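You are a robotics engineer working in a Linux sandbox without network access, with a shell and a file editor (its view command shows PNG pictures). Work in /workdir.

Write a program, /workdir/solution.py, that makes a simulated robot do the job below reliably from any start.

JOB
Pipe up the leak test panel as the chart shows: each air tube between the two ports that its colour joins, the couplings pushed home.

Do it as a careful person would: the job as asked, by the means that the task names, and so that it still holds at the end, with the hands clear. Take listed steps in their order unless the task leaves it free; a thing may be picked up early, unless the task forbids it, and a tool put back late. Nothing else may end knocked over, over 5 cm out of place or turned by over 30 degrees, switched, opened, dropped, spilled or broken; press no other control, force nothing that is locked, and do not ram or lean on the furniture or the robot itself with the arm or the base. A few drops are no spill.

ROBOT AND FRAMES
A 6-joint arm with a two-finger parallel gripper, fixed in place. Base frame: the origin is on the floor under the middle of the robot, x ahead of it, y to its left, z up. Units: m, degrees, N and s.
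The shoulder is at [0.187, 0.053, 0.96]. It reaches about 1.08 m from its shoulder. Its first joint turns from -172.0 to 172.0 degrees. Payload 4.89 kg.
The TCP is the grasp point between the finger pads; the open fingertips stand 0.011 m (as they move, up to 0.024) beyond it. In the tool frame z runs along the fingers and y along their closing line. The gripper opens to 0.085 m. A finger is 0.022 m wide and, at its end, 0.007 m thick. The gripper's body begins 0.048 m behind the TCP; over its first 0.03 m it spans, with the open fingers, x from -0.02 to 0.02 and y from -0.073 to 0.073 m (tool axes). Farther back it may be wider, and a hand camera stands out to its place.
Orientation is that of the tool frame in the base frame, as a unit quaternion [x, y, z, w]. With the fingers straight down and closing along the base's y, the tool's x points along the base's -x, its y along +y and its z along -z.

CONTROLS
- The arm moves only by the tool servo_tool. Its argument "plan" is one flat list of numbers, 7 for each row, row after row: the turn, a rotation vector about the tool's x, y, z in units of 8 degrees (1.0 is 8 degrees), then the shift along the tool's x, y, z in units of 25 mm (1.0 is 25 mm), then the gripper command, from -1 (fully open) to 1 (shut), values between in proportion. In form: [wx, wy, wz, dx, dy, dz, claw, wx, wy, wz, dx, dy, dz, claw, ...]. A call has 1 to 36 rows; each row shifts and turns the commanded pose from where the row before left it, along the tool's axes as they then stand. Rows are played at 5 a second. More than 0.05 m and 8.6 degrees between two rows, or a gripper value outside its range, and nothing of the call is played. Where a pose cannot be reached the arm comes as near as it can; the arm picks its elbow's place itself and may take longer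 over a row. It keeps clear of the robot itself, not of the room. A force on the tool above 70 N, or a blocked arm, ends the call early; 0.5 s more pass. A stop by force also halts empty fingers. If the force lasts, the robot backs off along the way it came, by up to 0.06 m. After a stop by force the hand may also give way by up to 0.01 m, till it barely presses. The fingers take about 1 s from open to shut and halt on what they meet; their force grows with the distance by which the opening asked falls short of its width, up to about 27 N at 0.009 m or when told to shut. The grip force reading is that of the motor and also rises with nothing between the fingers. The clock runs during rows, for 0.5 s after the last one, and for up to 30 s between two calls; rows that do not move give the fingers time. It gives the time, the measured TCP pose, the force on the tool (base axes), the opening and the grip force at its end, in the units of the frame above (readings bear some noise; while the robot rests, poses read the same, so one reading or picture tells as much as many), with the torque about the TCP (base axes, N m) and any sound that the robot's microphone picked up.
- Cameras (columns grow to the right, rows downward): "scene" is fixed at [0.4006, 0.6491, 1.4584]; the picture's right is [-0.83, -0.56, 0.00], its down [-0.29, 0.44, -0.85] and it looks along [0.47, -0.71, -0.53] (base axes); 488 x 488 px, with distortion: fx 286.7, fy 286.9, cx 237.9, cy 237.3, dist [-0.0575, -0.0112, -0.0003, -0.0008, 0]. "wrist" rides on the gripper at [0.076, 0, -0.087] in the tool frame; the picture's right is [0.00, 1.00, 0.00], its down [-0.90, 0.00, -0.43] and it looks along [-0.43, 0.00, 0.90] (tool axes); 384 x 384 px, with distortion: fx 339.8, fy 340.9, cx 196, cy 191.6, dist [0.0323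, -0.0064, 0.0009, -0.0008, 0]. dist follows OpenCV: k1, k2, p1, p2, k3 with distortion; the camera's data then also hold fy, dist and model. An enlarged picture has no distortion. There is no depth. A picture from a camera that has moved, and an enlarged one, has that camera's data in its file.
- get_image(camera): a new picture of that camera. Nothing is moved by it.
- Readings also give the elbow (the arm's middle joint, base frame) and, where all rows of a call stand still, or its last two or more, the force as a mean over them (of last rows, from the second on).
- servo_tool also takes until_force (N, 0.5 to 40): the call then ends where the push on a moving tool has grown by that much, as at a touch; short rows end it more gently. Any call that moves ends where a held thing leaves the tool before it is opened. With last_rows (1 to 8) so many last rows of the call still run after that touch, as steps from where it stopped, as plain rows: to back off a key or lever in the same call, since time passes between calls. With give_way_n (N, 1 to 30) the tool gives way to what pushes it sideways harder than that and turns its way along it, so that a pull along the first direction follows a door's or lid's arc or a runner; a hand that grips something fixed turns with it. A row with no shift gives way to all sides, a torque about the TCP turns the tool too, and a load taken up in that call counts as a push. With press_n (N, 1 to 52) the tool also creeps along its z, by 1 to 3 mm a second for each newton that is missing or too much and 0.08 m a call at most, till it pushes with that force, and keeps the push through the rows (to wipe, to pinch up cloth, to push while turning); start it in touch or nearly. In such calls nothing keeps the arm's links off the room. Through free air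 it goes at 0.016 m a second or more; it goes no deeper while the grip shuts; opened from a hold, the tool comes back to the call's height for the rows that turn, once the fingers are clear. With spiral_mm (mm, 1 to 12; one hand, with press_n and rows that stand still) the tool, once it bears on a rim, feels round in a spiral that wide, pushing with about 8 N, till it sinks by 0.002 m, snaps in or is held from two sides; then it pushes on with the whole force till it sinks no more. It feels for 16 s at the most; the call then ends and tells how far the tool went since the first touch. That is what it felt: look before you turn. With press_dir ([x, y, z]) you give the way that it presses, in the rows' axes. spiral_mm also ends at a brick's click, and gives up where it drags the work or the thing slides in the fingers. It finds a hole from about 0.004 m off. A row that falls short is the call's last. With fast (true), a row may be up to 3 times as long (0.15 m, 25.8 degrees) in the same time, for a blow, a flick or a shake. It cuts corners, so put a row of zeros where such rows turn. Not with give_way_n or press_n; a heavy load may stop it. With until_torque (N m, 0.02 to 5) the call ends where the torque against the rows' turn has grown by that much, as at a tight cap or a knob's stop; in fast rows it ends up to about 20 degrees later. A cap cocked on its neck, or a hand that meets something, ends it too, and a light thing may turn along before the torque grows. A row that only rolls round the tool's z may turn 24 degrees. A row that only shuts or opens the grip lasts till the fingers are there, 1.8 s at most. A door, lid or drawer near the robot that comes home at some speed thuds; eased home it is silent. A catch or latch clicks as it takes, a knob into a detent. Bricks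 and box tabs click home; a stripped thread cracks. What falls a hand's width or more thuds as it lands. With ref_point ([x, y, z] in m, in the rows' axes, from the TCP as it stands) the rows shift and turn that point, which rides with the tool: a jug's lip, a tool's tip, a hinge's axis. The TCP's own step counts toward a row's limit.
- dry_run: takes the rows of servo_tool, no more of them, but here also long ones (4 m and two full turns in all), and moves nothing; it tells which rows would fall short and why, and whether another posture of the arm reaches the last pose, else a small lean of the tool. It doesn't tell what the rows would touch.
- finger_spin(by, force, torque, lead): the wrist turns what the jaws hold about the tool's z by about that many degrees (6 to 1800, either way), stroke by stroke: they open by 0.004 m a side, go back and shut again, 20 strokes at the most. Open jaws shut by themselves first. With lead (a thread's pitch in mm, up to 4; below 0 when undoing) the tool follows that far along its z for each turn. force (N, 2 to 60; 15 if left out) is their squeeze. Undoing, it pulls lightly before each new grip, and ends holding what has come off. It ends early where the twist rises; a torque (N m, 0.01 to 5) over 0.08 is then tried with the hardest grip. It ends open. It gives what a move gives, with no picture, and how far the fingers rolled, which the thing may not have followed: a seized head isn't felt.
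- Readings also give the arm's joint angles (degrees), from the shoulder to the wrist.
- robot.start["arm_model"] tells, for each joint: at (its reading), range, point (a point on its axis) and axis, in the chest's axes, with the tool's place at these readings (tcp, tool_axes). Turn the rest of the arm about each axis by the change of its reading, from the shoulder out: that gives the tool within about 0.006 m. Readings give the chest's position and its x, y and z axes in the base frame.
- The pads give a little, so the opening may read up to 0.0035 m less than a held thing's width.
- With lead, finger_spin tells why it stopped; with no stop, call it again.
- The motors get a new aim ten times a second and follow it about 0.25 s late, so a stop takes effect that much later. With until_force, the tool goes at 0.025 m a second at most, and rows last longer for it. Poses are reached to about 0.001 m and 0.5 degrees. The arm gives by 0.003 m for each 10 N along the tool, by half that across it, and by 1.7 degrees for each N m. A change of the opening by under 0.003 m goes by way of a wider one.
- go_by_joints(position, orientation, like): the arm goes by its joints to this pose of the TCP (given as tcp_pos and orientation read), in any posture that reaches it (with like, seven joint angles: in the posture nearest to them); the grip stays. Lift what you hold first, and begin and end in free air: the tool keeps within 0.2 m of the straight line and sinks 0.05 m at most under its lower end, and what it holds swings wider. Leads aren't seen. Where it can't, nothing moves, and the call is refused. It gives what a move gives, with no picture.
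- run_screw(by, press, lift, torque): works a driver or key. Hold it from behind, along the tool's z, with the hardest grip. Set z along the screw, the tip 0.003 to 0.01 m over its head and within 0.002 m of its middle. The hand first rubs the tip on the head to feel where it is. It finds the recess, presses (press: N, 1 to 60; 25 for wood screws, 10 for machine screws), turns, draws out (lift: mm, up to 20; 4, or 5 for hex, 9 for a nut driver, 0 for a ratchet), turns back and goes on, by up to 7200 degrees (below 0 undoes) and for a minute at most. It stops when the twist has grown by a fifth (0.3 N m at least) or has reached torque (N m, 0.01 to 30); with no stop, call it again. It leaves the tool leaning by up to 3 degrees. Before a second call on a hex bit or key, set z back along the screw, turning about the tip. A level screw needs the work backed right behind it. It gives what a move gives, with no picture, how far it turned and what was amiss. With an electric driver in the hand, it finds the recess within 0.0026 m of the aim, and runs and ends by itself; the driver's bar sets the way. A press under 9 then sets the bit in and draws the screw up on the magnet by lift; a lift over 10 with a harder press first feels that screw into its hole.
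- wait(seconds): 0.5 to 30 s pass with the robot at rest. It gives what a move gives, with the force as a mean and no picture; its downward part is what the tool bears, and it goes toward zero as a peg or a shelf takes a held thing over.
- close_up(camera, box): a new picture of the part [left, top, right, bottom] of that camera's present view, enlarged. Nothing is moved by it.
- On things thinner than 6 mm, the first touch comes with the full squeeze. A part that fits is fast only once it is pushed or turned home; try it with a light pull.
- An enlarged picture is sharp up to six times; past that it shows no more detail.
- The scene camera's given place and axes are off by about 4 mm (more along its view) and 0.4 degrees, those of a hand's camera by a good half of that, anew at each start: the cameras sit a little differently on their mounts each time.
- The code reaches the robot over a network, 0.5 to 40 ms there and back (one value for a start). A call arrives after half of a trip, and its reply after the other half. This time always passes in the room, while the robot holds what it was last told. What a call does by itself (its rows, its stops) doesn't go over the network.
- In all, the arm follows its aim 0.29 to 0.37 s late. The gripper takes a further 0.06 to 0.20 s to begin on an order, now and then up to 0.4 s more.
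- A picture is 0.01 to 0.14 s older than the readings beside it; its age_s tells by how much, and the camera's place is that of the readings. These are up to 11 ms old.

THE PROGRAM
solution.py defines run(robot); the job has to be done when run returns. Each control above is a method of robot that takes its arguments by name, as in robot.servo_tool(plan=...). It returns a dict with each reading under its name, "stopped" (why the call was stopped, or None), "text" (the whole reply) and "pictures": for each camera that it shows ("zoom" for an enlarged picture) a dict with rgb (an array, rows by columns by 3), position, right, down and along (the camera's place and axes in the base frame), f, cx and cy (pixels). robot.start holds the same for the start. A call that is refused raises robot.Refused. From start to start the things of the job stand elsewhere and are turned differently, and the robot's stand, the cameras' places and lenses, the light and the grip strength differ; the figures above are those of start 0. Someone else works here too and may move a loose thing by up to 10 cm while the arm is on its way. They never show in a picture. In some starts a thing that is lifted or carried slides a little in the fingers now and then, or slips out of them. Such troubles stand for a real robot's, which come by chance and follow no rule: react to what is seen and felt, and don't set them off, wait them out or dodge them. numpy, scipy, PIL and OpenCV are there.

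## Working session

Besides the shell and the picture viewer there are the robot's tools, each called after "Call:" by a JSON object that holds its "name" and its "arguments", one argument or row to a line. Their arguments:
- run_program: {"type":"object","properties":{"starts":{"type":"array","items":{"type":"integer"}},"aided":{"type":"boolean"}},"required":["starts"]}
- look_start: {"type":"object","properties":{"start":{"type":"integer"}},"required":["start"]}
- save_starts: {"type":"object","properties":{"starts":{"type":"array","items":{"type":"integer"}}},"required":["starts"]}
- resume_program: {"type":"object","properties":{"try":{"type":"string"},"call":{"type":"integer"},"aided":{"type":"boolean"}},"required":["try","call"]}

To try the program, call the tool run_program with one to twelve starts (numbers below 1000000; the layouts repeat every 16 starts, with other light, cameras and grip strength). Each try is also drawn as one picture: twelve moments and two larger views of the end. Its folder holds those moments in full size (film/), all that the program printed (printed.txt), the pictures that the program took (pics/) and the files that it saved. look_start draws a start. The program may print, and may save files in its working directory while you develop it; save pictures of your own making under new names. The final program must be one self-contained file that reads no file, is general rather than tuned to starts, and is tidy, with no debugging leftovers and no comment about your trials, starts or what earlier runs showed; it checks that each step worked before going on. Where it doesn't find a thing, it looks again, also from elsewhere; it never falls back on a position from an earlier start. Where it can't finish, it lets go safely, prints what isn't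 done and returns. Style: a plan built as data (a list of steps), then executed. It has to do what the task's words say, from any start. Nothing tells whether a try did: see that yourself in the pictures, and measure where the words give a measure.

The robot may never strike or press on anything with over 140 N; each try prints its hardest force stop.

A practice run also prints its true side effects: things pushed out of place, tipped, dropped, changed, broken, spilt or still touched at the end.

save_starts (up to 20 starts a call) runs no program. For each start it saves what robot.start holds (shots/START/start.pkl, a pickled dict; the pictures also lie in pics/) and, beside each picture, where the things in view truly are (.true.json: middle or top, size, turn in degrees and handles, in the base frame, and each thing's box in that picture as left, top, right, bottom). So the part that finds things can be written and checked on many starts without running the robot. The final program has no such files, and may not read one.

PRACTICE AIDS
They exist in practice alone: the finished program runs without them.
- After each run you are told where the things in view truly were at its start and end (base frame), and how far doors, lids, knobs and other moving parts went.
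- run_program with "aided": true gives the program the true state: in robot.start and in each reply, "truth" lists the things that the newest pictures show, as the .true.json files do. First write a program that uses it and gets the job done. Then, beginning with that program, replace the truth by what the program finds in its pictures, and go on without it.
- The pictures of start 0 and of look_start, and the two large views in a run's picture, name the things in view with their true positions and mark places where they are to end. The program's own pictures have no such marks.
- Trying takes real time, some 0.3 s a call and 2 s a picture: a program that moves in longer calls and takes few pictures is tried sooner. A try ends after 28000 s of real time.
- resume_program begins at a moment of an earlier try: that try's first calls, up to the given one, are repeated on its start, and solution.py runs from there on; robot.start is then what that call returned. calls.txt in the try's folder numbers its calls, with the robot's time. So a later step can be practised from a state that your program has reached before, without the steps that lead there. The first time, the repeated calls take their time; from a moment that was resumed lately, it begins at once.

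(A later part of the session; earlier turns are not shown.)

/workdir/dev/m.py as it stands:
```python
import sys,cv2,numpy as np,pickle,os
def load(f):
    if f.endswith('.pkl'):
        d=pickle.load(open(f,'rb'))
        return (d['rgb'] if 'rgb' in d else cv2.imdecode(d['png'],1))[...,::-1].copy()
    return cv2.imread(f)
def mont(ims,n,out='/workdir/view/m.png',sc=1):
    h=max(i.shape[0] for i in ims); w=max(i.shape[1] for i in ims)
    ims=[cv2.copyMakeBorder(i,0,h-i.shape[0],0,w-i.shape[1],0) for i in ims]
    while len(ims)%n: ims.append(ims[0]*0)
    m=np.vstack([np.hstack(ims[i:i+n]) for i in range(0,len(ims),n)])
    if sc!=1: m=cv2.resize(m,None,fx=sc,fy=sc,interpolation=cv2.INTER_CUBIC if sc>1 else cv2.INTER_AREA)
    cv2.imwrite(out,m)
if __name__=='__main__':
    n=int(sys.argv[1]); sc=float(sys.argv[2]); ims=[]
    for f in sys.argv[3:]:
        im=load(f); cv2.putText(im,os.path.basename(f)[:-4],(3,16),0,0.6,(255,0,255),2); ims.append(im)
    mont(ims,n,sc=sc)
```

View /workdir/view/m.png

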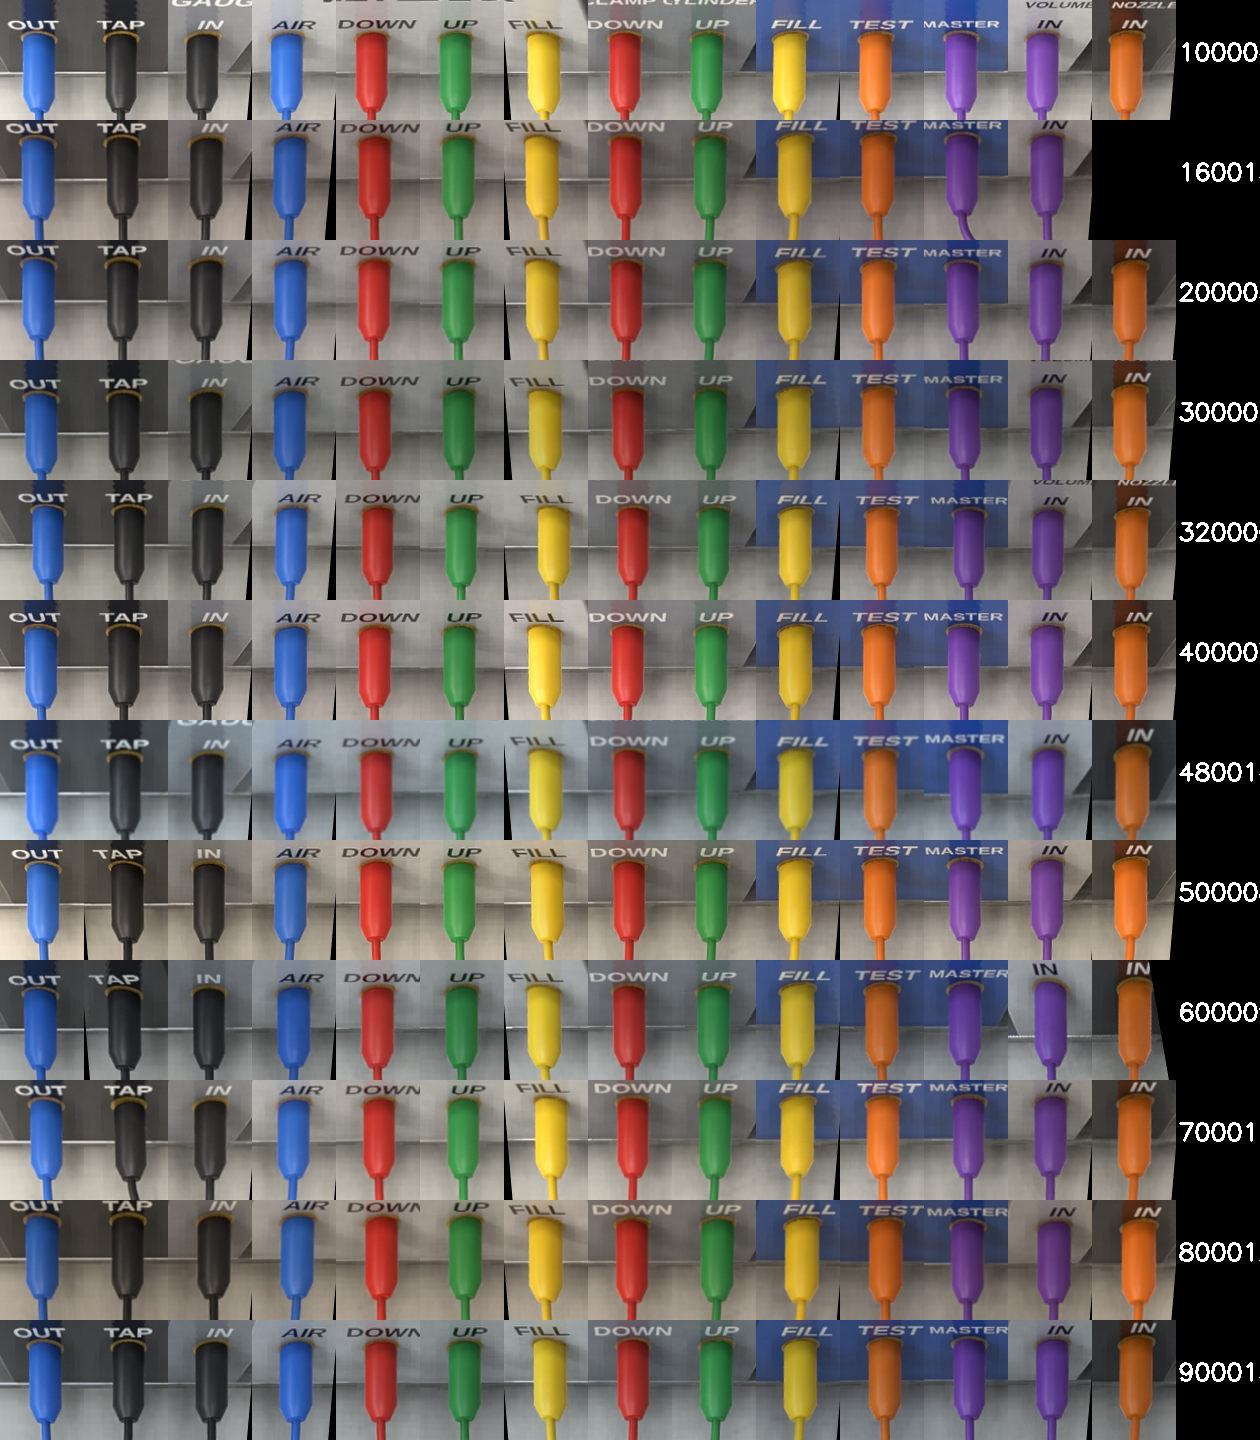

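View /workdir/runs/020_start800012/film.png

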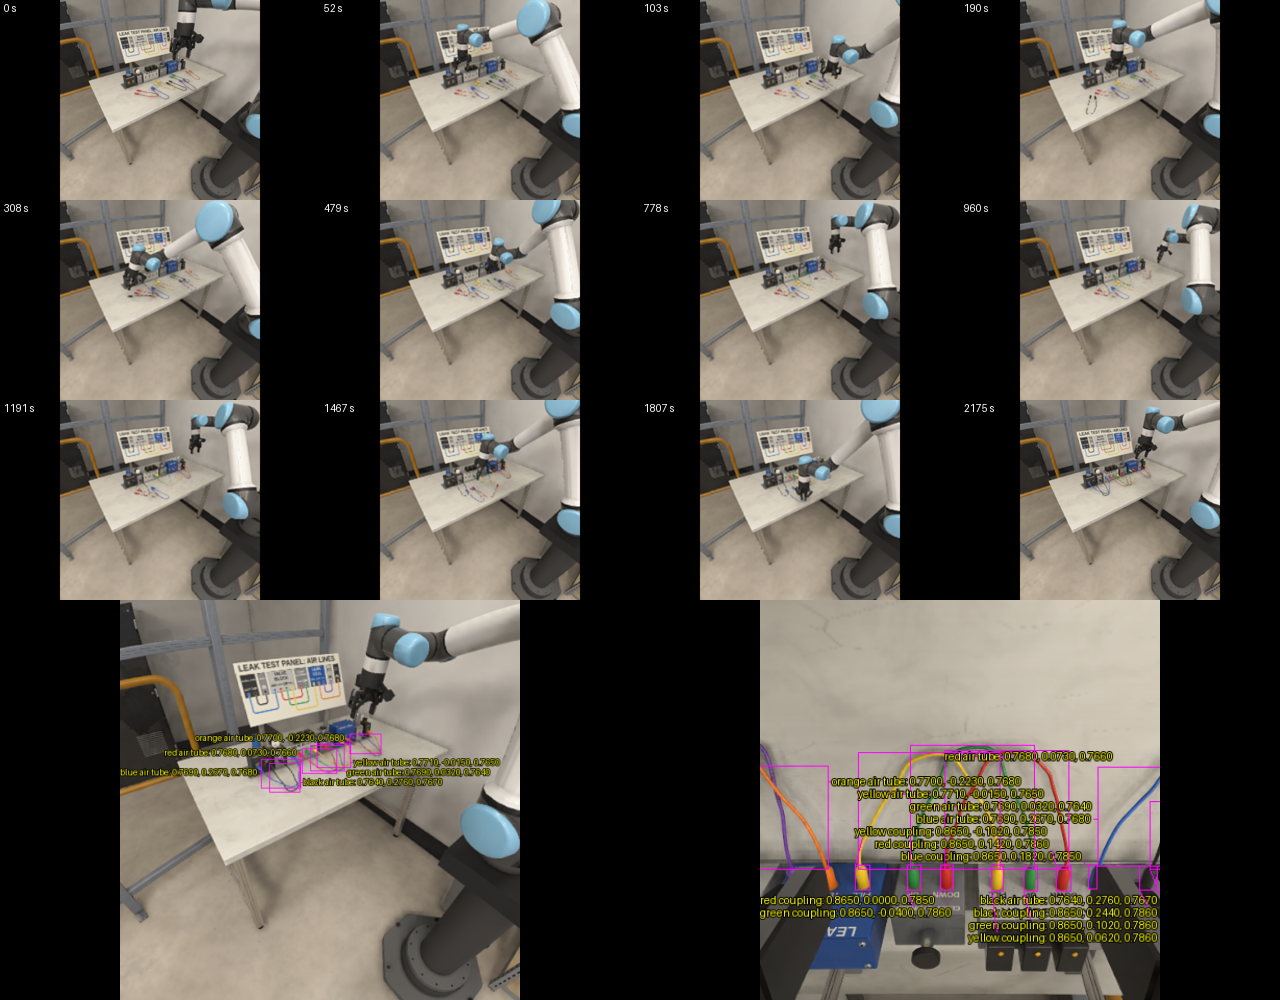

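```bash
cd /workdir/dev; python3 - <<'E'
import glob,json,cv2,numpy as np
from m import mont
d='/workdir/runs/020_start160015/pics'
F=sorted(glob.glob(d+'/*zoom*.png'),key=lambda f:int(f.split('/')[-1].split('_')[0]))
P=np.array([0.912,-0.356,0.786]); ims=[]
for i,f in enumerate(F):
    c={k:np.array(v) for k,v in json.load(open(f[:-4]+'.json')).items()}
    q=(P-c['position'])@np.column_stack([c['right'],c['down'],c['along']]); uv=q[:2]/q[2]*c['f']+(c['cx'],c['cy'])
    if 5<uv.min() and uv.max()<380:
        im=cv2.imread(f); cv2.putText(im,'%s (%d/%d)'%(f.split('/')[-1],i,len(F)),(4,20),0,0.6,(255,0,255),2); ims.append(im)
mont(ims[-8:],4)
E
```

```text
(no output)
```

View /workdir/view/m.png

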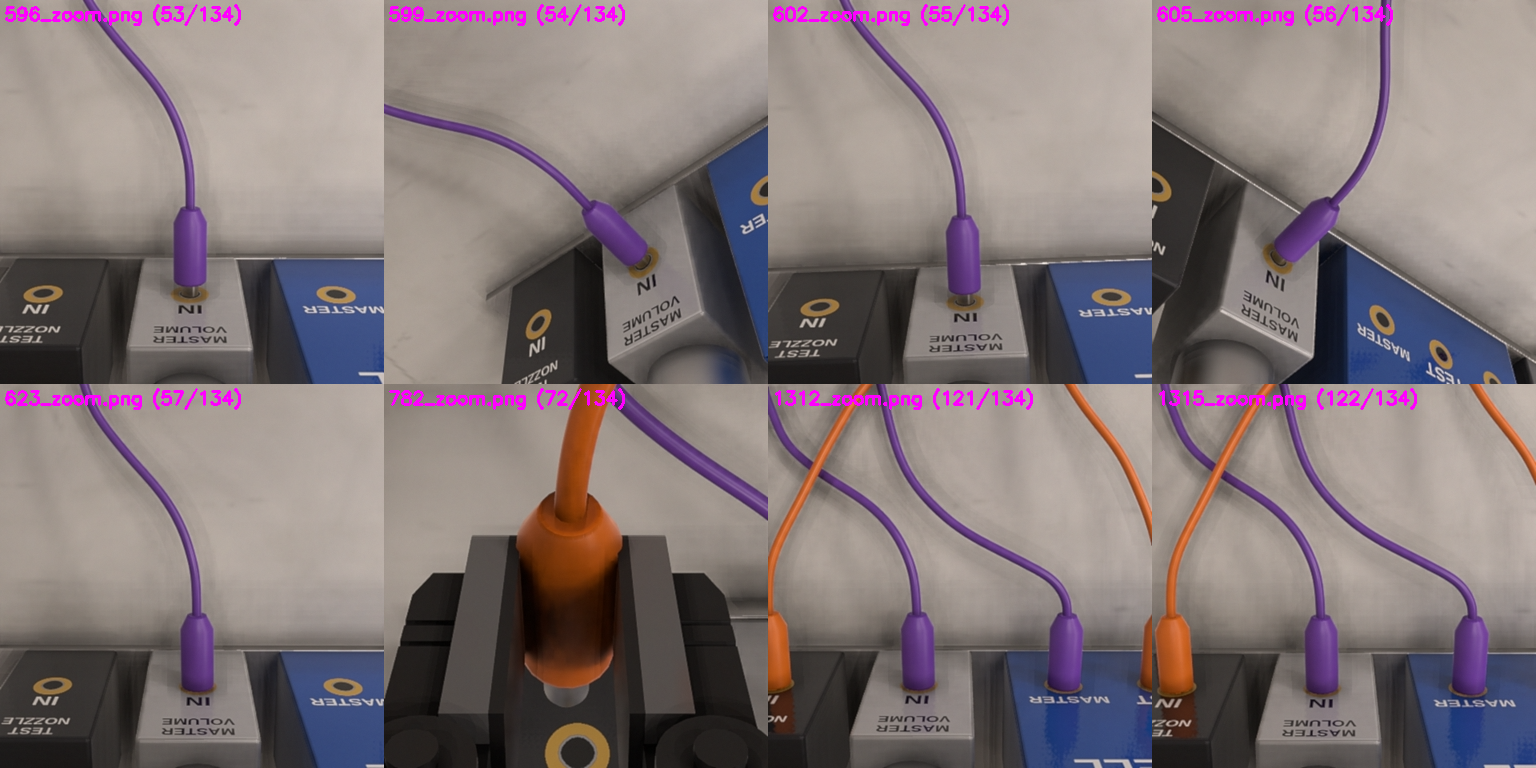

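```bash
cd /workdir/dev; python3 - <<'E'
import glob,json,cv2,numpy as np
from m import mont
np.set_printoptions(precision=3,suppress=True)
for r in ('020_start160015','020_start600009'):
    d='/workdir/runs/%s/pics'%r
    F=sorted(glob.glob(d+'/*zoom*.png'),key=lambda f:int(f.split('/')[-1].split('_')[0]))
    print(r,len(glob.glob(d+'/*.png')))
    for f in F[-18:-8]:
        c={k:np.array(v) for k,v in json.load(open(f[:-4]+'.json')).items()}
        print(f.split('/')[-1],c['position']+0.25*c['along'],c['along'],round(float(c['f'])))
E
tail -52 ../runs/020_start160015/calls.txt | tr '\n' ';'; echo; ls ../runs/020_start160015/pics | grep png | sort -n | tail -50 | tr '\n' ' '
```

```text
020_start160015 280
1278_zoom.png [0.793 0.131 0.748] [ 0.265 -0.003 -0.964] 617
1281_zoom.png [0.793 0.131 0.749] [ 0.469  0.392 -0.792] 617
1285_zoom.png [0.831 0.078 0.718] [ 0.414 -0.556 -0.721] 520
1298_zoom.png [0.879 0.131 0.722] [ 0.715 -0.002 -0.699] 934
1309_zoom.png [ 0.882 -0.194  0.791] [ 0.269 -0.006 -0.963] 617
1312_zoom.png [ 0.878 -0.279  0.791] [ 0.273 -0.007 -0.962] 617
1315_zoom.png [ 0.877 -0.287  0.789] [ 0.276 -0.007 -0.961] 617
1318_zoom.png [ 0.88  -0.236  0.79 ] [ 0.272 -0.004 -0.962] 617
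1321_zoom.png [0.88  0.005 0.789] [ 0.273 -0.004 -0.962] 617
1325_zoom.png [ 0.88  -0.158  0.791] [ 0.272 -0.004 -0.962] 617
020_start600009 245
1092_zoom.png [0.88  0.032 0.721] [ 0.708  0.004 -0.706] 934
1106_zoom.png [ 0.88  -0.286  0.787] [ 0.28  -0.004 -0.96 ] 617
1109_zoom.png [ 0.879 -0.296  0.786] [ 0.285 -0.006 -0.959] 617
1112_zoom.png [ 0.881 -0.454  0.788] [ 0.463 -0.391 -0.796] 617
1115_zoom.png [ 0.886 -0.452  0.786] [ 0.41  -0.175 -0.895] 617
1118_zoom.png [ 0.88  -0.456  0.788] [ 0.469  0.39  -0.793] 617
1121_zoom.png [ 0.883 -0.444  0.786] [ 0.456  0.297 -0.839] 617
1124_zoom.png [ 0.886 -0.394  0.786] [ 0.4    0.143 -0.905] 617
1127_zoom.png [ 0.882 -0.09   0.788] [ 0.262 -0.001 -0.965] 617
1130_zoom.png [ 0.877 -0.252  0.786] [ 0.262 -0.001 -0.965] 617
1232 1926.7 s close_up;1233 1931.8 s servo_tool;1234 1932.7 s servo_tool;1235 1935.7 s servo_tool;1236 1939.3 s servo_tool;1237 1940.8 s servo_tool;1238 1942.5 s servo_tool;1239 1944.3 s servo_tool;1240 1945.2 s servo_tool;1241 1947.9 s servo_tool;1242 1949.2 s wait;1243 1949.2 s close_up;1244 1951.5 s servo_tool;1245 1952.8 s wait;1246 1952.8 s close_up;1247 1954.6 s servo_tool;1248 1956.0 s wait;1249 1956.0 s close_up;1250 1957.2 s servo_tool;1251 1958.5 s wait;1252 1958.5 s close_up;1253 1961.5 s servo_tool;1254 1962.9 s wait;1255 1962.9 s close_up;1256 1965.5 s servo_tool;1257 1966.8 s wait;1258 1966.8 s close_up;1259 1968.8 s servo_tool;1260 1970.1 s wait;1261 1970.1 s close_up;1262 1972.1 s servo_tool;1263 1973.4 s wait;1264 1973.4 s close_up;1265 1974.7 s servo_tool;1266 1976.0 s wait;1267 1976.1 s close_up;1268 1978.7 s servo_tool;1269 1980.0 s wait;1270 1980.1 s close_up;1271 1982.3 s servo_tool;1272 1983.7 s wait;1273 1983.7 s close_up;1274 1986.3 s servo_tool;1275 1987.6 s wait;1276 1987.7 s close_up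;1277 1989.7 s servo_tool;1278 1991.0 s wait;1279 1991.0 s close_up;1280 1992.2 s servo_tool;1281 1993.5 s wait;1282 1993.5 s close_up;1283 1996.7 s servo_tool;
1118_wrist.png 1121_zoom.png 1124_zoom.png 1127_zoom.png 1131_zoom.png 1147_zoom.png 1161_wrist.png 1164_wrist.png 1167_wrist.png 1170_wrist.png 1173_wrist.png 1176_wrist.png 1179_zoom.png 1182_zoom.png 1185_zoom.png 1189_zoom.png 1208_wrist.png 1211_wrist.png 1214_wrist.png 1217_wrist.png 1220_wrist.png 1223_zoom.png 1226_zoom.png 1229_zoom.png 1233_zoom.png 1245_zoom.png 1260_wrist.png 1263_wrist.png 1266_wrist.png 1269_wrist.png 1272_wrist.png 1275_zoom.png 1278_zoom.png 1281_zoom.png 1285_zoom.png 1298_zoom.png 1309_zoom.png 1312_zoom.png 1315_zoom.png 1318_zoom.png 1321_zoom.png 1325_zoom.png 1328_zoom.png 1331_zoom.png 1334_zoom.png 1337_zoom.png 1340_zoom.png 1343_zoom.png 1346_zoom.png 1349_zoom.png 
```

Call:
{"name": "run_program", "arguments": {
  "starts": [71713,83762,91235,12346,45674,23453,56789,67884,34567,78904,13579,24686]
}}

```text
start 71713: the program ran to its end; ended at 1934 s after 1225 calls; force stops 0; side effects: none; picture: runs/021_start71713/film.png
truly, at the start (base frame, m): blue air tube middle [0.669, 0.234, 0.749]; blue coupling middle [0.742, 0.157, 0.747], turned -122.0 degrees; black air tube middle [0.633, -0.04, 0.743]; black coupling middle [0.74, -0.04, 0.747], turned -78.0 degrees; red air tube middle [0.592, 0.219, 0.743]; green air tube middle [0.571, -0.171, 0.743]; green coupling middle [0.652, -0.102, 0.747], turned -62.0 degrees; green coupling middle [0.674, -0.142, 0.747], turned -62.0 degrees; yellow air tube middle [0.654, 0.08, 0.743]; yellow coupling middle [0.757, 0.054, 0.747], turned -92.0 degrees; orange air tube middle [0.679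, -0.44, 0.743]; orange coupling middle [0.758, -0.369, 0.747], turned -61.0 degrees; orange coupling middle [0.781, -0.409, 0.747], turned -61.0 degrees; purple air tube middle [0.631, -0.286, 0.743]; purple coupling middle [0.722, -0.229, 0.747], turned -71.0 degrees; purple coupling middle [0.737, -0.273, 0.747], turned -71.0 degrees
truly, at the end (base frame, m): blue air tube middle [0.719, 0.217, 0.771]; blue coupling middle [0.815, 0.296, 0.786], turned -90.0 degrees; black air tube middle [0.714, 0.226, 0.764]; black coupling middle [0.815, 0.256, 0.785], turned -90.0 degrees; black coupling middle [0.815, 0.194, 0.786], turned -90.0 degrees; red air tube middle [0.719, 0.02, 0.766]; red coupling middle [0.815, 0.092, 0.786], turned -91.0 degrees; red coupling middle [0.815, -0.05, 0.786], turned -90.0 degrees; green air tube middle [0.719, -0.018, 0.764]; green coupling middle [0.815, 0.052, 0.786], turned -90.0 degrees; green coupling middle [0.815, -0.09, 0.786], turned -90.0 degrees; yellow air tube middle [0.721, -0.068, 0.766]; yellow coupling middle [0.815, 0.012, 0.786], turned -90.0 degrees; yellow coupling middle [0.815, -0.152, 0.786], turned -90.0 degrees; orange air tube middle [0.72, -0.274, 0.768]; orange coupling middle [0.815, -0.193, 0.786], turned -89.0 degrees
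All couplings are home.

start 83762: the program ran to its end; ended at 1773 s after 1191 calls; force stops 0; side effects: none; picture: runs/021_start83762/film.png
truly, at the start (base frame, m): blue air tube middle [0.664, 0.241, 0.743]; blue coupling middle [0.768, 0.265, 0.747], turned -90.0 degrees; blue coupling middle [0.769, 0.219, 0.747], turned -90.0 degrees; black air tube middle [0.618, 0.052, 0.744]; black coupling middle [0.725, 0.056, 0.747], turned -100.0 degrees; black coupling middle [0.713, -0.003, 0.747], turned -111.0 degrees; red air tube middle [0.548, 0.255, 0.744]; red coupling middle [0.651, 0.282, 0.747], turned -88.0 degrees; red coupling middle [0.652, 0.236, 0.747], turned -89.0 degrees; green air tube middle [0.66, -0.058, 0.743]; green coupling middle [0.766, -0.071, 0.747], turned -109.0 degrees; green coupling middle [0.751, -0.114, 0.747], turned -109.0 degrees; yellow air tube middle [0.665, 0.076, 0.746]; yellow coupling middle [0.743, 0.151, 0.747], turned -56.0 degrees; yellow coupling middle [0.762, 0.113, 0.747], turned -57.0 degrees; orange air tube middle [0.657, -0.367, 0.743]
truly, at the end (base frame, m): blue air tube middle [0.719, 0.265, 0.768]; blue coupling middle [0.815, 0.346, 0.785], turned -89.0 degrees; blue coupling middle [0.815, 0.182, 0.786], turned -90.0 degrees; black air tube middle [0.714, 0.274, 0.764]; black coupling middle [0.815, 0.306, 0.786], turned -90.0 degrees; black coupling middle [0.815, 0.244, 0.786], turned -90.0 degrees; red air tube middle [0.718, 0.068, 0.768]; red coupling middle [0.815, 0.142, 0.786], turned -90.0 degrees; red coupling middle [0.815, 0.0, 0.786], turned -90.0 degrees; green air tube middle [0.718, 0.031, 0.764]; green coupling middle [0.815, 0.102, 0.786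], turned -90.0 degrees; green coupling middle [0.815, -0.04, 0.786], turned -89.0 degrees; yellow air tube middle [0.721, -0.019, 0.769]; yellow coupling middle [0.815, -0.102, 0.786], turned 90.0 degrees; yellow coupling middle [0.815, 0.062, 0.786], turned 90.0 degrees; orange air tube middle [0.72, -0.223, 0.768]
All couplings are home.

start 91235: the program ran to its end; ended at 2181 s after 1396 calls; force stops 0; side effects: none; picture: runs/021_start91235/film.png
truly, at the start (base frame, m): blue air tube middle [0.617, 0.042, 0.743]; blue coupling middle [0.705, 0.101, 0.747], turned -71.0 degrees; blue coupling middle [0.724, 0.059, 0.747], turned -70.0 degrees; black air tube middle [0.586, -0.12, 0.743]; black coupling middle [0.689, -0.093, 0.747], turned -88.0 degrees; black coupling middle [0.691, -0.139, 0.747], turned -88.0 degrees; red air tube middle [0.604, 0.222, 0.743]; red coupling middle [0.711, 0.219, 0.747], turned -104.0 degrees; red coupling middle [0.699, 0.174, 0.747], turned -104.0 degrees; green air tube middle [0.585, -0.185, 0.743]; green coupling middle [0.691, -0.179, 0.747], turned -100.0 degrees; green coupling middle [0.684, -0.225, 0.747], turned -100.0 degrees; yellow air tube middle [0.599, -0.001, 0.745]; yellow coupling middle [0.705, 0.002, 0.747], turned -96.0 degrees; yellow coupling middle [0.699, -0.034, 0.747], turned -98.0 degrees; orange air tube middle [0.571, -0.362, 0.743]
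truly, at the end (base frame, m): blue air tube middle [0.719, 0.116, 0.768]; blue coupling middle [0.815, 0.196, 0.786], turned -90.0 degrees; black air tube middle [0.714, 0.125, 0.763]; black coupling middle [0.815, 0.156, 0.785], turned -91.0 degrees; black coupling middle [0.815, 0.094, 0.786], turned -90.0 degrees; red air tube middle [0.718, -0.082, 0.766]; red coupling middle [0.815, -0.008, 0.786], turned -90.0 degrees; red coupling middle [0.815, -0.15, 0.786], turned -91.0 degrees; green air tube middle [0.719, -0.118, 0.764]; green coupling middle [0.815, -0.048, 0.786], turned -90.0 degrees; green coupling middle [0.815, -0.19, 0.786], turned -90.0 degrees; yellow air tube middle [0.721, -0.17, 0.765]; yellow coupling middle [0.815, -0.088, 0.786], turned -90.0 degrees; yellow coupling middle [0.815, -0.252, 0.786], turned -90.0 degrees; orange air tube middle [0.72, -0.372, 0.768]; purple air tube middle [0.716, -0.371, 0.763]
The yellow tube's step plug_end is not done yet.
The purple tube's step plug_end is not done yet.
All couplings are home.

start 12346: the program ran to its end; ended at 2149 s after 1411 calls; force stops 0; side effects: none; picture: runs/021_start12346/film.png
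truly, at the start (base frame, m): blue air tube middle [0.404, 0.598, 0.743]; blue coupling middle [0.452, 0.693, 0.747], turned -39.0 degrees; blue coupling middle [0.488, 0.664, 0.747], turned -39.0 degrees; black air tube middle [0.506, 0.439, 0.743]; black coupling middle [0.571, 0.524, 0.747], turned -50.0 degrees; black coupling middle [0.601, 0.488, 0.747], turned -50.0 degrees; red air tube middle [0.282, 0.61, 0.743]; red coupling middle [0.354, 0.688, 0.747], turned -56.0 degrees; red coupling middle [0.38, 0.65, 0.747], turned -56.0 degrees; green air tube middle [0.669, 0.344, 0.743]; green coupling middle [0.68, 0.45, 0.747], turned -18.0 degrees; green coupling middle [0.723, 0.436, 0.747], turned -18.0 degrees; yellow air tube middle [0.438, 0.478, 0.743]; yellow coupling middle [0.5, 0.565, 0.747], turned -48.0 degrees; yellow coupling middle [0.53, 0.531, 0.747], turned -48.0 degrees; orange air tube middle [0.767, 0.255, 0.744]
truly, at the end (base frame, m): blue air tube middle [0.427, 0.661, 0.769]; blue coupling middle [0.438, 0.786, 0.786], turned -45.0 degrees; blue coupling middle [0.554, 0.67, 0.786], turned -45.0 degrees; black air tube middle [0.417, 0.664, 0.767]; black coupling middle [0.51, 0.714, 0.786], turned 135.0 degrees; black coupling middle [0.466, 0.758, 0.786], turned 135.0 degrees; red air tube middle [0.565, 0.522, 0.766]; red coupling middle [0.582, 0.642, 0.786], turned -45.0 degrees; red coupling middle [0.683, 0.541, 0.786], turned -45.0 degrees; green air tube middle [0.59, 0.497, 0.764]; green coupling middle [0.611, 0.613, 0.786], turned -45.0 degrees; green coupling middle [0.711, 0.513, 0.786], turned -45.0 degrees; yellow air tube middle [0.629, 0.461, 0.765]; yellow coupling middle [0.639, 0.585, 0.786], turned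 -45.0 degrees; yellow coupling middle [0.755, 0.469, 0.786], turned -45.0 degrees; orange air tube middle [0.774, 0.316, 0.77]
The black tube's step plug_end is not done yet.
The black tube's step plug_end is not done yet.
The black tube's step plug_end is not done yet.
The orange tube's step plug_end is not done yet.
All couplings are home.

start 45674: the program ran to its end; ended at 2474 s after 1522 calls; force stops 0; side effects: none; picture: runs/021_start45674/film.png
truly, at the start (base frame, m): blue air tube middle [0.404, 0.598, 0.743]; blue coupling middle [0.452, 0.693, 0.747], turned -39.0 degrees; blue coupling middle [0.488, 0.664, 0.747], turned -39.0 degrees; black air tube middle [0.506, 0.439, 0.743]; black coupling middle [0.571, 0.524, 0.747], turned -50.0 degrees; black coupling middle [0.601, 0.488, 0.747], turned -50.0 degrees; red air tube middle [0.282, 0.61, 0.743]; red coupling middle [0.354, 0.688, 0.747], turned -56.0 degrees; red coupling middle [0.38, 0.65, 0.747], turned -56.0 degrees; green air tube middle [0.669, 0.344, 0.743]; green coupling middle [0.68, 0.45, 0.747], turned -18.0 degrees; green coupling middle [0.723, 0.436, 0.747], turned -18.0 degrees; yellow air tube middle [0.438, 0.478, 0.743]; yellow coupling middle [0.5, 0.565, 0.747], turned -48.0 degrees; yellow coupling middle [0.53, 0.531, 0.747], turned -48.0 degrees; orange air tube middle [0.767, 0.255, 0.744]
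truly, at the end (base frame, m): blue air tube middle [0.429, 0.659, 0.768]; blue coupling middle [0.438, 0.786, 0.786], turned -45.0 degrees; blue coupling middle [0.554, 0.67, 0.785], turned -45.0 degrees; black air tube middle [0.417, 0.664, 0.764]; black coupling middle [0.466, 0.757, 0.785], turned -45.0 degrees; black coupling middle [0.51, 0.714, 0.786], turned -45.0 degrees; red air tube middle [0.565, 0.522, 0.766]; red coupling middle [0.582, 0.641, 0.786], turned -45.0 degrees; red coupling middle [0.683, 0.541, 0.786], turned -45.0 degrees; green air tube middle [0.591, 0.496, 0.763]; green coupling middle [0.61, 0.613, 0.786], turned -45.0 degrees; green coupling middle [0.711, 0.513, 0.785], turned -45.0 degrees; yellow air tube middle [0.629, 0.461, 0.765]; yellow coupling middle [0.639, 0.585, 0.786], turned -45.0 degrees; yellow coupling middle [0.755, 0.469, 0.785], turned -44.0 degrees; orange air tube middle [0.783, 0.323, 0.773]
The black tube's step lay_out is not done yet.
The black tube's step plug_end is not done yet.
The blue tube's step plug_end is not done yet.
The purple tube's step plug_end is not done yet.
The orange tube's step plug_end is not done yet.
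The orange tube's step plug_end is not done yet.
All couplings are home.

start 23453: the program ran to its end; ended at 2197 s after 1475 calls; force stops 0; side effects: none; picture: runs/021_start23453/film.png
truly, at the start (base frame, m): blue air tube middle [0.763, 0.172, 0.744]; black air tube middle [0.735, -0.006, 0.743]; red air tube middle [0.668, 0.293, 0.743]; green air tube middle [0.739, -0.14, 0.743]; green coupling middle [0.845, -0.148, 0.747], turned -82.0 degrees; yellow air tube middle [0.774, 0.136, 0.744]; orange air tube middle [0.629, -0.304, 0.743]; orange coupling middle [0.735, -0.293, 0.747], turned -97.0 degrees; orange coupling middle [0.729, -0.339, 0.747], turned -97.0 degrees; purple air tube middle [0.768, -0.229, 0.743]; purple coupling middle [0.873, -0.213, 0.747], turned -94.0 degrees; purple coupling middle [0.87, -0.259, 0.747], turned -94.0 degrees
truly, at the end (base frame, m): blue air tube middle [0.819, 0.215, 0.768]; blue coupling middle [0.915, 0.296, 0.786], turned -90.0 degrees; blue coupling middle [0.915, 0.132, 0.785], turned -89.0 degrees; black air tube middle [0.814, 0.225, 0.764]; black coupling middle [0.915, 0.256, 0.785], turned -90.0 degrees; black coupling middle [0.915, 0.194, 0.786], turned -90.0 degrees; red air tube middle [0.818, 0.019, 0.766]; red coupling middle [0.915, 0.092, 0.786], turned -91.0 degrees; red coupling middle [0.915, -0.05, 0.786], turned -90.0 degrees; green air tube middle [0.819, -0.018, 0.764]; green coupling middle [0.915, 0.052, 0.786], turned -90.0 degrees; green coupling middle [0.915, -0.09, 0.786], turned -90.0 degrees; yellow air tube middle [0.822, -0.074, 0.767]; yellow coupling middle [0.915, 0.012, 0.785], turned -91.0 degrees; yellow coupling middle [0.915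, -0.152, 0.786], turned -90.0 degrees; orange air tube middle [0.82, -0.274, 0.768]
The black tube's step plug_end is not done yet.
The yellow tube's step plug_end is not done yet.
The blue tube's step plug_end is not done yet.
The blue tube's step plug_end is not done yet.
All couplings are home.

start 56789: the program ran to its end; ended at 2081 s after 1321 calls; force stops 0; side effects: none; picture: runs/021_start56789/film.png
truly, at the start (base frame, m): blue air tube middle [0.594, 0.172, 0.743]; blue coupling middle [0.698, 0.196, 0.747], turned -89.0 degrees; blue coupling middle [0.698, 0.15, 0.747], turned -89.0 degrees; black air tube middle [0.546, -0.066, 0.743]; black coupling middle [0.639, -0.014, 0.747], turned -73.0 degrees; black coupling middle [0.653, -0.058, 0.747], turned -73.0 degrees; red air tube middle [0.458, 0.155, 0.743]; red coupling middle [0.562, 0.176, 0.747], turned -91.0 degrees; red coupling middle [0.561, 0.13, 0.747], turned -91.0 degrees; green air tube middle [0.546, -0.184, 0.747]; green coupling middle [0.629, -0.129, 0.747], turned -57.0 degrees; green coupling middle [0.655, -0.168, 0.747], turned -57.0 degrees; yellow air tube middle [0.61, 0.063, 0.743]; yellow coupling middle [0.705, 0.111, 0.747], turned -76.0 degrees; yellow coupling middle [0.716, 0.066, 0.747], turned -76.0 degrees; orange air tube middle [0.574, -0.289, 0.743]
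truly, at the end (base frame, m): blue air tube middle [0.67, 0.213, 0.769]; blue coupling middle [0.765, 0.296, 0.786], turned -102.0 degrees; black air tube middle [0.664, 0.225, 0.763]; black coupling middle [0.765, 0.256, 0.786], turned -90.0 degrees; black coupling middle [0.765, 0.194, 0.786], turned -90.0 degrees; red air tube middle [0.669, 0.021, 0.769]; red coupling middle [0.765, -0.05, 0.785], turned 90.0 degrees; red coupling middle [0.765, 0.092, 0.786], turned 90.0 degrees; green air tube middle [0.671, -0.005, 0.766]; green coupling middle [0.765, 0.052, 0.786], turned -90.0 degrees; green coupling middle [0.765, -0.09, 0.786], turned -90.0 degrees; yellow air tube middle [0.671, -0.067, 0.766]; yellow coupling middle [0.765, 0.012, 0.786], turned -90.0 degrees; yellow coupling middle [0.765, -0.152, 0.785], turned -90.0 degrees; orange air tube middle [0.67, -0.276, 0.768]; purple air tube middle [0.665, -0.264, 0.763]
The orange tube's step plug_end is not done yet.
The blue tube's step plug_end is not done yet.
All couplings are home.

start 67884: the program ran to its end; ended at 1856 s after 1176 calls; force stops 0; side effects: none; picture: runs/021_start67884/film.png
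truly, at the start (base frame, m): blue air tube middle [0.644, 0.184, 0.744]; blue coupling middle [0.741, 0.202, 0.747], turned -98.0 degrees; blue coupling middle [0.751, 0.186, 0.747], turned -79.0 degrees; black air tube middle [0.642, -0.009, 0.743]; black coupling middle [0.737, 0.039, 0.747], turned -76.0 degrees; black coupling middle [0.748, -0.005, 0.747], turned -76.0 degrees; red air tube middle [0.693, 0.261, 0.745]; red coupling middle [0.76, 0.343, 0.747], turned -54.0 degrees; red coupling middle [0.788, 0.307, 0.747], turned -52.0 degrees; green air tube middle [0.72, -0.13, 0.743]; green coupling middle [0.825, -0.114, 0.747], turned -69.0 degrees; yellow air tube middle [0.708, 0.07, 0.743]; yellow coupling middle [0.792, 0.133, 0.747], turned -62.0 degrees; yellow coupling middle [0.813, 0.092, 0.747], turned -62.0 degrees; orange air tube middle [0.696, -0.283, 0.743]; purple air tube middle [0.595, -0.096, 0.743]
truly, at the end (base frame, m): blue air tube middle [0.77, 0.267, 0.767]; blue coupling middle [0.865, 0.346, 0.786], turned -90.0 degrees; black air tube middle [0.764, 0.273, 0.764]; black coupling middle [0.865, 0.306, 0.786], turned -90.0 degrees; black coupling middle [0.865, 0.244, 0.786], turned -90.0 degrees; red air tube middle [0.768, 0.07, 0.766]; red coupling middle [0.865, 0.142, 0.786], turned -91.0 degrees; red coupling middle [0.865, 0.0, 0.786], turned -90.0 degrees; green air tube middle [0.768, 0.033, 0.764]; green coupling middle [0.865, 0.102, 0.786], turned -90.0 degrees; green coupling middle [0.865, -0.04, 0.786], turned -90.0 degrees; yellow air tube middle [0.771, -0.016, 0.766]; yellow coupling middle [0.865, 0.062, 0.786], turned -90.0 degrees; yellow coupling middle [0.865, -0.102, 0.786], turned -90.0 degrees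; orange air tube middle [0.77, -0.223, 0.768]; purple air tube middle [0.765, -0.215, 0.764]
All couplings are home.

start 34567: the program ran to its end; ended at 1777 s after 1134 calls; force stops 0; side effects: none; picture: runs/021_start34567/film.png
truly, at the start (base frame, m): blue air tube middle [0.674, 0.246, 0.744]; blue coupling middle [0.779, 0.266, 0.747], turned -95.0 degrees; blue coupling middle [0.775, 0.22, 0.747], turned -95.0 degrees; black air tube middle [0.668, 0.043, 0.743]; black coupling middle [0.773, 0.064, 0.747], turned -91.0 degrees; black coupling middle [0.772, 0.018, 0.747], turned -91.0 degrees; red air tube middle [0.534, 0.294, 0.743]; red coupling middle [0.634, 0.331, 0.747], turned -83.0 degrees; red coupling middle [0.64, 0.285, 0.747], turned -83.0 degrees; green air tube middle [0.626, -0.124, 0.743]; green coupling middle [0.711, -0.058, 0.747], turned -65.0 degrees; yellow air tube middle [0.634, 0.18, 0.743]; yellow coupling middle [0.736, 0.15, 0.747], turned -119.0 degrees; yellow coupling middle [0.714, 0.11, 0.747], turned -119.0 degrees; orange air tube middle [0.618, -0.291, 0.743]; purple air tube middle [0.577, -0.177, 0.745]
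truly, at the end (base frame, m): blue air tube middle [0.719, 0.261, 0.769]; blue coupling middle [0.815, 0.346, 0.786], turned -90.0 degrees; blue coupling middle [0.815, 0.182, 0.786], turned -90.0 degrees; black air tube middle [0.714, 0.273, 0.763]; black coupling middle [0.815, 0.306, 0.786], turned -90.0 degrees; black coupling middle [0.815, 0.244, 0.786], turned -90.0 degrees; red air tube middle [0.718, 0.069, 0.767]; red coupling middle [0.815, 0.142, 0.786], turned -90.0 degrees; red coupling middle [0.815, 0.0, 0.786], turned -90.0 degrees; green air tube middle [0.719, 0.034, 0.764]; green coupling middle [0.815, 0.102, 0.786], turned -90.0 degrees; green coupling middle [0.815, -0.04, 0.786], turned -90.0 degrees; yellow air tube middle [0.721, -0.019, 0.765]; yellow coupling middle [0.815, 0.062, 0.786], turned -90.0 degrees; yellow coupling middle [0.815, -0.102, 0.786], turned -90.0 degrees; orange air tube middle [0.72, -0.222, 0.768]
All couplings are home.

start 78904: the program ran to its end; ended at 1782 s after 1155 calls; force stops 0; side effects: none; picture: runs/021_start78904/film.png
truly, at the start (base frame, m): blue air tube middle [0.66, 0.269, 0.743]; blue coupling middle [0.76, 0.231, 0.747], turned -123.0 degrees; blue coupling middle [0.735, 0.193, 0.747], turned -123.0 degrees; black air tube middle [0.703, 0.052, 0.743]; black coupling middle [0.81, 0.057, 0.747], turned -100.0 degrees; black coupling middle [0.802, 0.012, 0.747], turned -100.0 degrees; red air tube middle [0.701, 0.4, 0.743]; red coupling middle [0.808, 0.404, 0.747], turned -100.0 degrees; red coupling middle [0.799, 0.359, 0.747], turned -100.0 degrees; green air tube middle [0.722, -0.066, 0.743]; yellow air tube middle [0.677, 0.126, 0.743]; yellow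 coupling middle [0.781, 0.146, 0.747], turned -92.0 degrees; yellow coupling middle [0.779, 0.1, 0.747], turned -92.0 degrees; orange air tube middle [0.639, -0.302, 0.743]; purple air tube middle [0.588, -0.203, 0.743]; purple coupling middle [0.7, -0.208, 0.747], turned -101.0 degrees
truly, at the end (base frame, m): blue air tube middle [0.77, 0.265, 0.769]; blue coupling middle [0.865, 0.182, 0.786], turned -89.0 degrees; black air tube middle [0.764, 0.276, 0.767]; black coupling middle [0.865, 0.244, 0.786], turned 91.0 degrees; black coupling middle [0.865, 0.306, 0.786], turned 90.0 degrees; red air tube middle [0.768, 0.069, 0.767]; red coupling middle [0.865, 0.142, 0.786], turned -90.0 degrees; red coupling middle [0.865, 0.0, 0.786], turned -90.0 degrees; green air tube middle [0.768, 0.03, 0.764]; green coupling middle [0.865, 0.102, 0.786], turned -90.0 degrees; green coupling middle [0.865, -0.04, 0.786], turned -90.0 degrees; yellow air tube middle [0.771, -0.02, 0.765]; yellow coupling middle [0.865, 0.062, 0.786], turned -90.0 degrees; yellow coupling middle [0.865, -0.102, 0.786], turned -90.0 degrees; orange air tube middle [0.77, -0.223, 0.768]; purple air tube middle [0.765, -0.215, 0.764]
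All couplings are home.

start 13579: the program ran to its end; ended at 2021 s after 1303 calls; force stops 0; side effects: none; picture: runs/021_start13579/film.png
truly, at the start (base frame, m): blue air tube middle [0.697, 0.176, 0.743]; blue coupling middle [0.803, 0.176, 0.747], turned -103.0 degrees; blue coupling middle [0.794, 0.131, 0.747], turned -102.0 degrees; black air tube middle [0.698, -0.06, 0.744]; black coupling middle [0.805, -0.065, 0.747], turned -101.0 degrees; black coupling middle [0.793, -0.108, 0.747], turned -106.0 degrees; red air tube middle [0.623, 0.258, 0.743]; red coupling middle [0.725, 0.232, 0.747], turned -117.0 degrees; red coupling middle [0.704, 0.188, 0.747], turned -118.0 degrees; green air tube middle [0.626, -0.21, 0.743]; green coupling middle [0.724, -0.17, 0.747], turned -79.0 degrees; green coupling middle [0.732, -0.215, 0.747], turned -82.0 degrees; yellow air tube middle [0.717, 0.012, 0.743]; yellow coupling middle [0.812, 0.062, 0.747], turned -73.0 degrees; yellow coupling middle [0.823, 0.017, 0.747], turned -79.0 degrees; orange air tube middle [0.722, -0.403, 0.743]
truly, at the end (base frame, m): blue air tube middle [0.769, 0.162, 0.768]; blue coupling middle [0.865, 0.246, 0.786], turned -90.0 degrees; blue coupling middle [0.865, 0.082, 0.786], turned -90.0 degrees; black air tube middle [0.764, 0.173, 0.764]; black coupling middle [0.865, 0.206, 0.786], turned -90.0 degrees; black coupling middle [0.865, 0.144, 0.786], turned -90.0 degrees; red air tube middle [0.768, -0.031, 0.767]; red coupling middle [0.865, 0.042, 0.786], turned -90.0 degrees; red coupling middle [0.865, -0.1, 0.786], turned -90.0 degrees; green air tube middle [0.769, -0.068, 0.764]; green coupling middle [0.865, 0.002, 0.786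], turned -90.0 degrees; green coupling middle [0.865, -0.14, 0.786], turned -90.0 degrees; yellow air tube middle [0.771, -0.118, 0.765]; yellow coupling middle [0.865, -0.038, 0.786], turned -90.0 degrees; yellow coupling middle [0.865, -0.202, 0.786], turned -90.0 degrees; orange air tube middle [0.77, -0.323, 0.768]
A part slipped out of the fingers.
The red tube's step plug_end is not done yet.
A part slipped out of the fingers.
The blue tube's step plug_end is not done yet.
The blue tube's step plug_end is not done yet.
All couplings are home.

start 24686: the program ran to its end; ended at 1955 s after 1375 calls; force stops 0; side effects: none; picture: runs/021_start24686/film.png
truly, at the start (base frame, m): blue air tube middle [0.754, 0.092, 0.743]; blue coupling middle [0.861, 0.086, 0.747], turned -105.0 degrees; blue coupling middle [0.848, 0.042, 0.747], turned -105.0 degrees; black air tube middle [0.711, -0.122, 0.743]; black coupling middle [0.812, -0.114, 0.747], turned -98.0 degrees; black coupling middle [0.817, -0.146, 0.747], turned -94.0 degrees; red air tube middle [0.769, 0.189, 0.743]; red coupling middle [0.87, 0.223, 0.747], turned -84.0 degrees; red coupling middle [0.875, 0.177, 0.747], turned -84.0 degrees; green air tube middle [0.731, -0.228, 0.743]; green coupling middle [0.837, -0.218, 0.747], turned -97.0 degrees; green coupling middle [0.832, -0.264, 0.747], turned -97.0 degrees; yellow air tube middle [0.775, -0.112, 0.746]; yellow coupling middle [0.869, -0.062, 0.747], turned -77.0 degrees; yellow coupling middle [0.881, -0.107, 0.747], turned -74.0 degrees; orange air tube middle [0.639, -0.397, 0.744]
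truly, at the end (base frame, m): blue air tube middle [0.819, 0.113, 0.769]; blue coupling middle [0.916, 0.032, 0.786], turned -90.0 degrees; black air tube middle [0.815, 0.12, 0.769]; black coupling middle [0.916, 0.094, 0.786], turned 90.0 degrees; black coupling middle [0.915, 0.156, 0.786], turned 90.0 degrees; red air tube middle [0.819, -0.079, 0.768]; red coupling middle [0.915, -0.15, 0.786], turned 90.0 degrees; red coupling middle [0.915, -0.008, 0.786], turned 90.0 degrees; green air tube middle [0.818, -0.12, 0.764]; green coupling middle [0.915, -0.048, 0.785], turned -90.0 degrees; green coupling middle [0.915, -0.19, 0.786], turned -90.0 degrees; yellow air tube middle [0.821, -0.171, 0.764]; yellow coupling middle [0.915, -0.088, 0.786], turned -90.0 degrees; yellow coupling middle [0.915, -0.252, 0.786], turned -90.0 degrees; orange air tube middle [0.82, -0.375, 0.768]; purple air tube middle [0.815, -0.369, 0.764]
The black tube's step plug_end is not done yet.
The purple tube's step plug_end is not done yet.
All couplings are home.
```

```bash
cd /workdir; cmp solution.py old/solution_019.py && echo same; grep -c "slipped\|fall" runs/0{19,20,21}_*/printed.txt | grep -v ':0'; grep -l "not done yet" runs/0{19,20,21}_*/printed.txt | wc -l; grep -l "broken off" runs/0{19,20,21}_*/printed.txt; grep -n "#" solution.py | grep -v -- "-----"; grep -n "open(\|pickle\|truth" solution.py; cd dev; python3 verify.py '021_*'
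```

```text
same
runs/020_start200005/printed.txt:2
runs/020_start800012/printed.txt:2
runs/021_start13579/printed.txt:2
19
25:# The parts (m).
39:# The hand (m).
539:# Probes for a coupling: places along and across its axis (mm), whether they show its colour, weight.
872:# The choices for a grasp on a coupling, each with its price.
```

View /workdir/view/m.png

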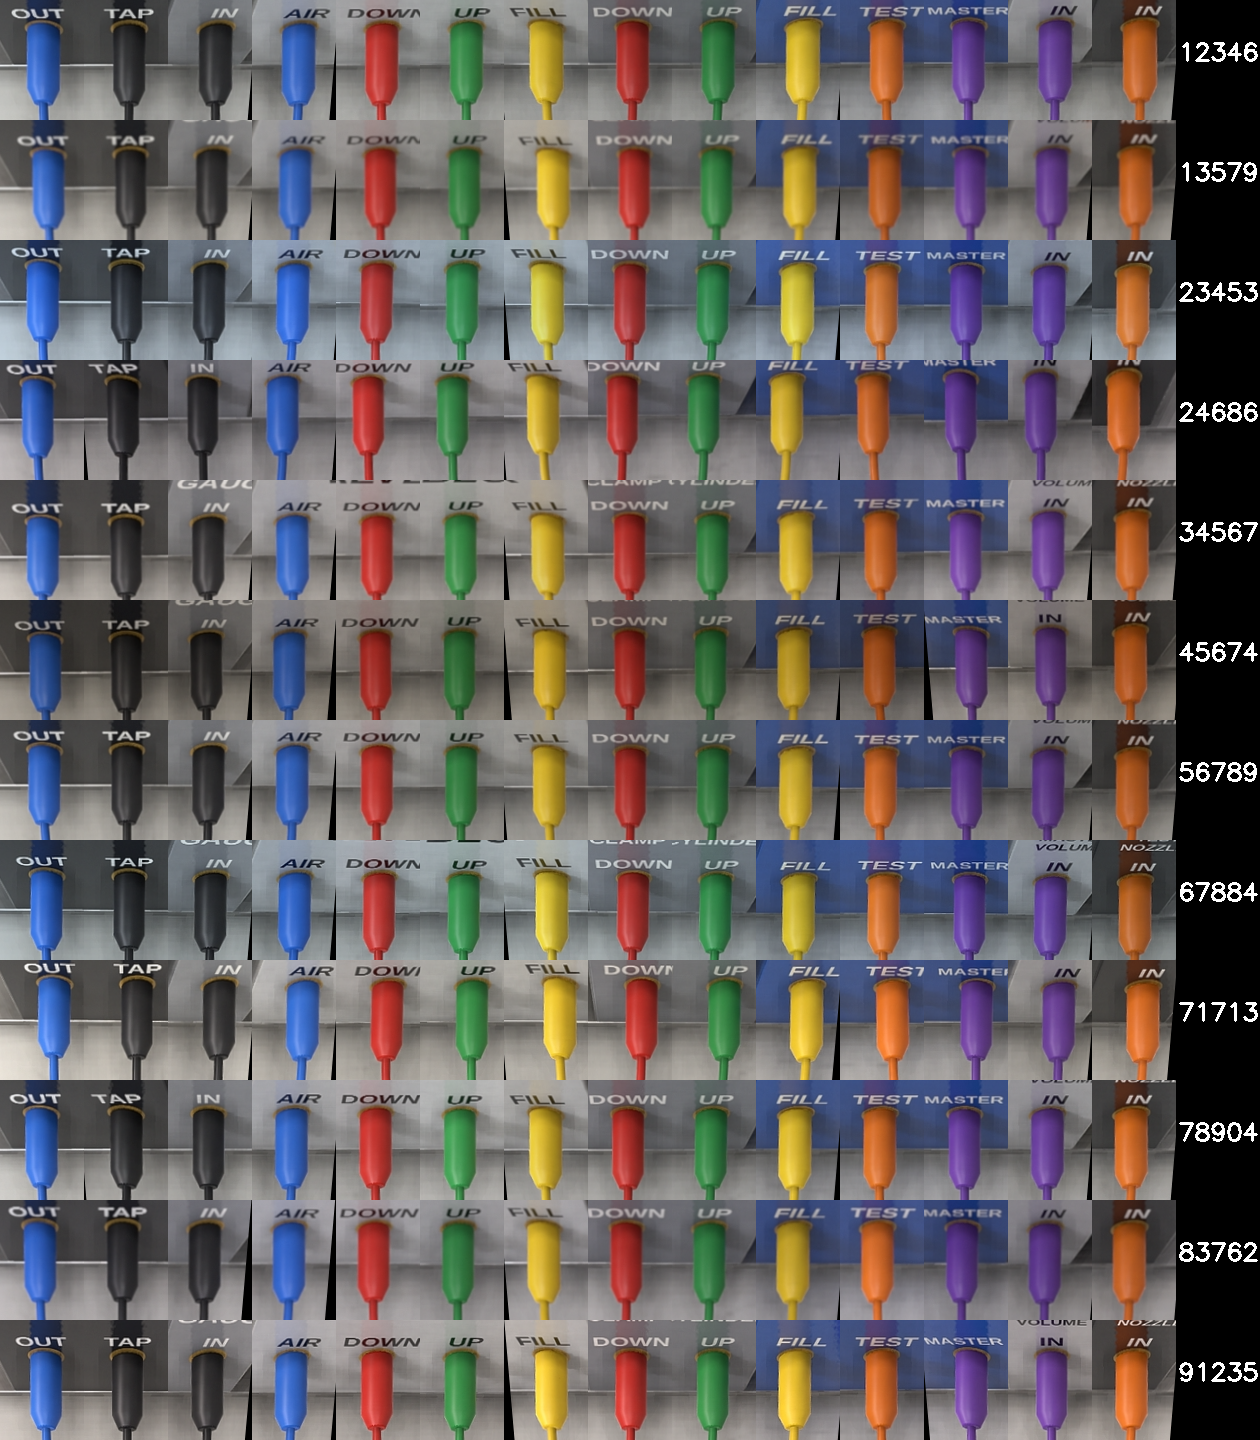

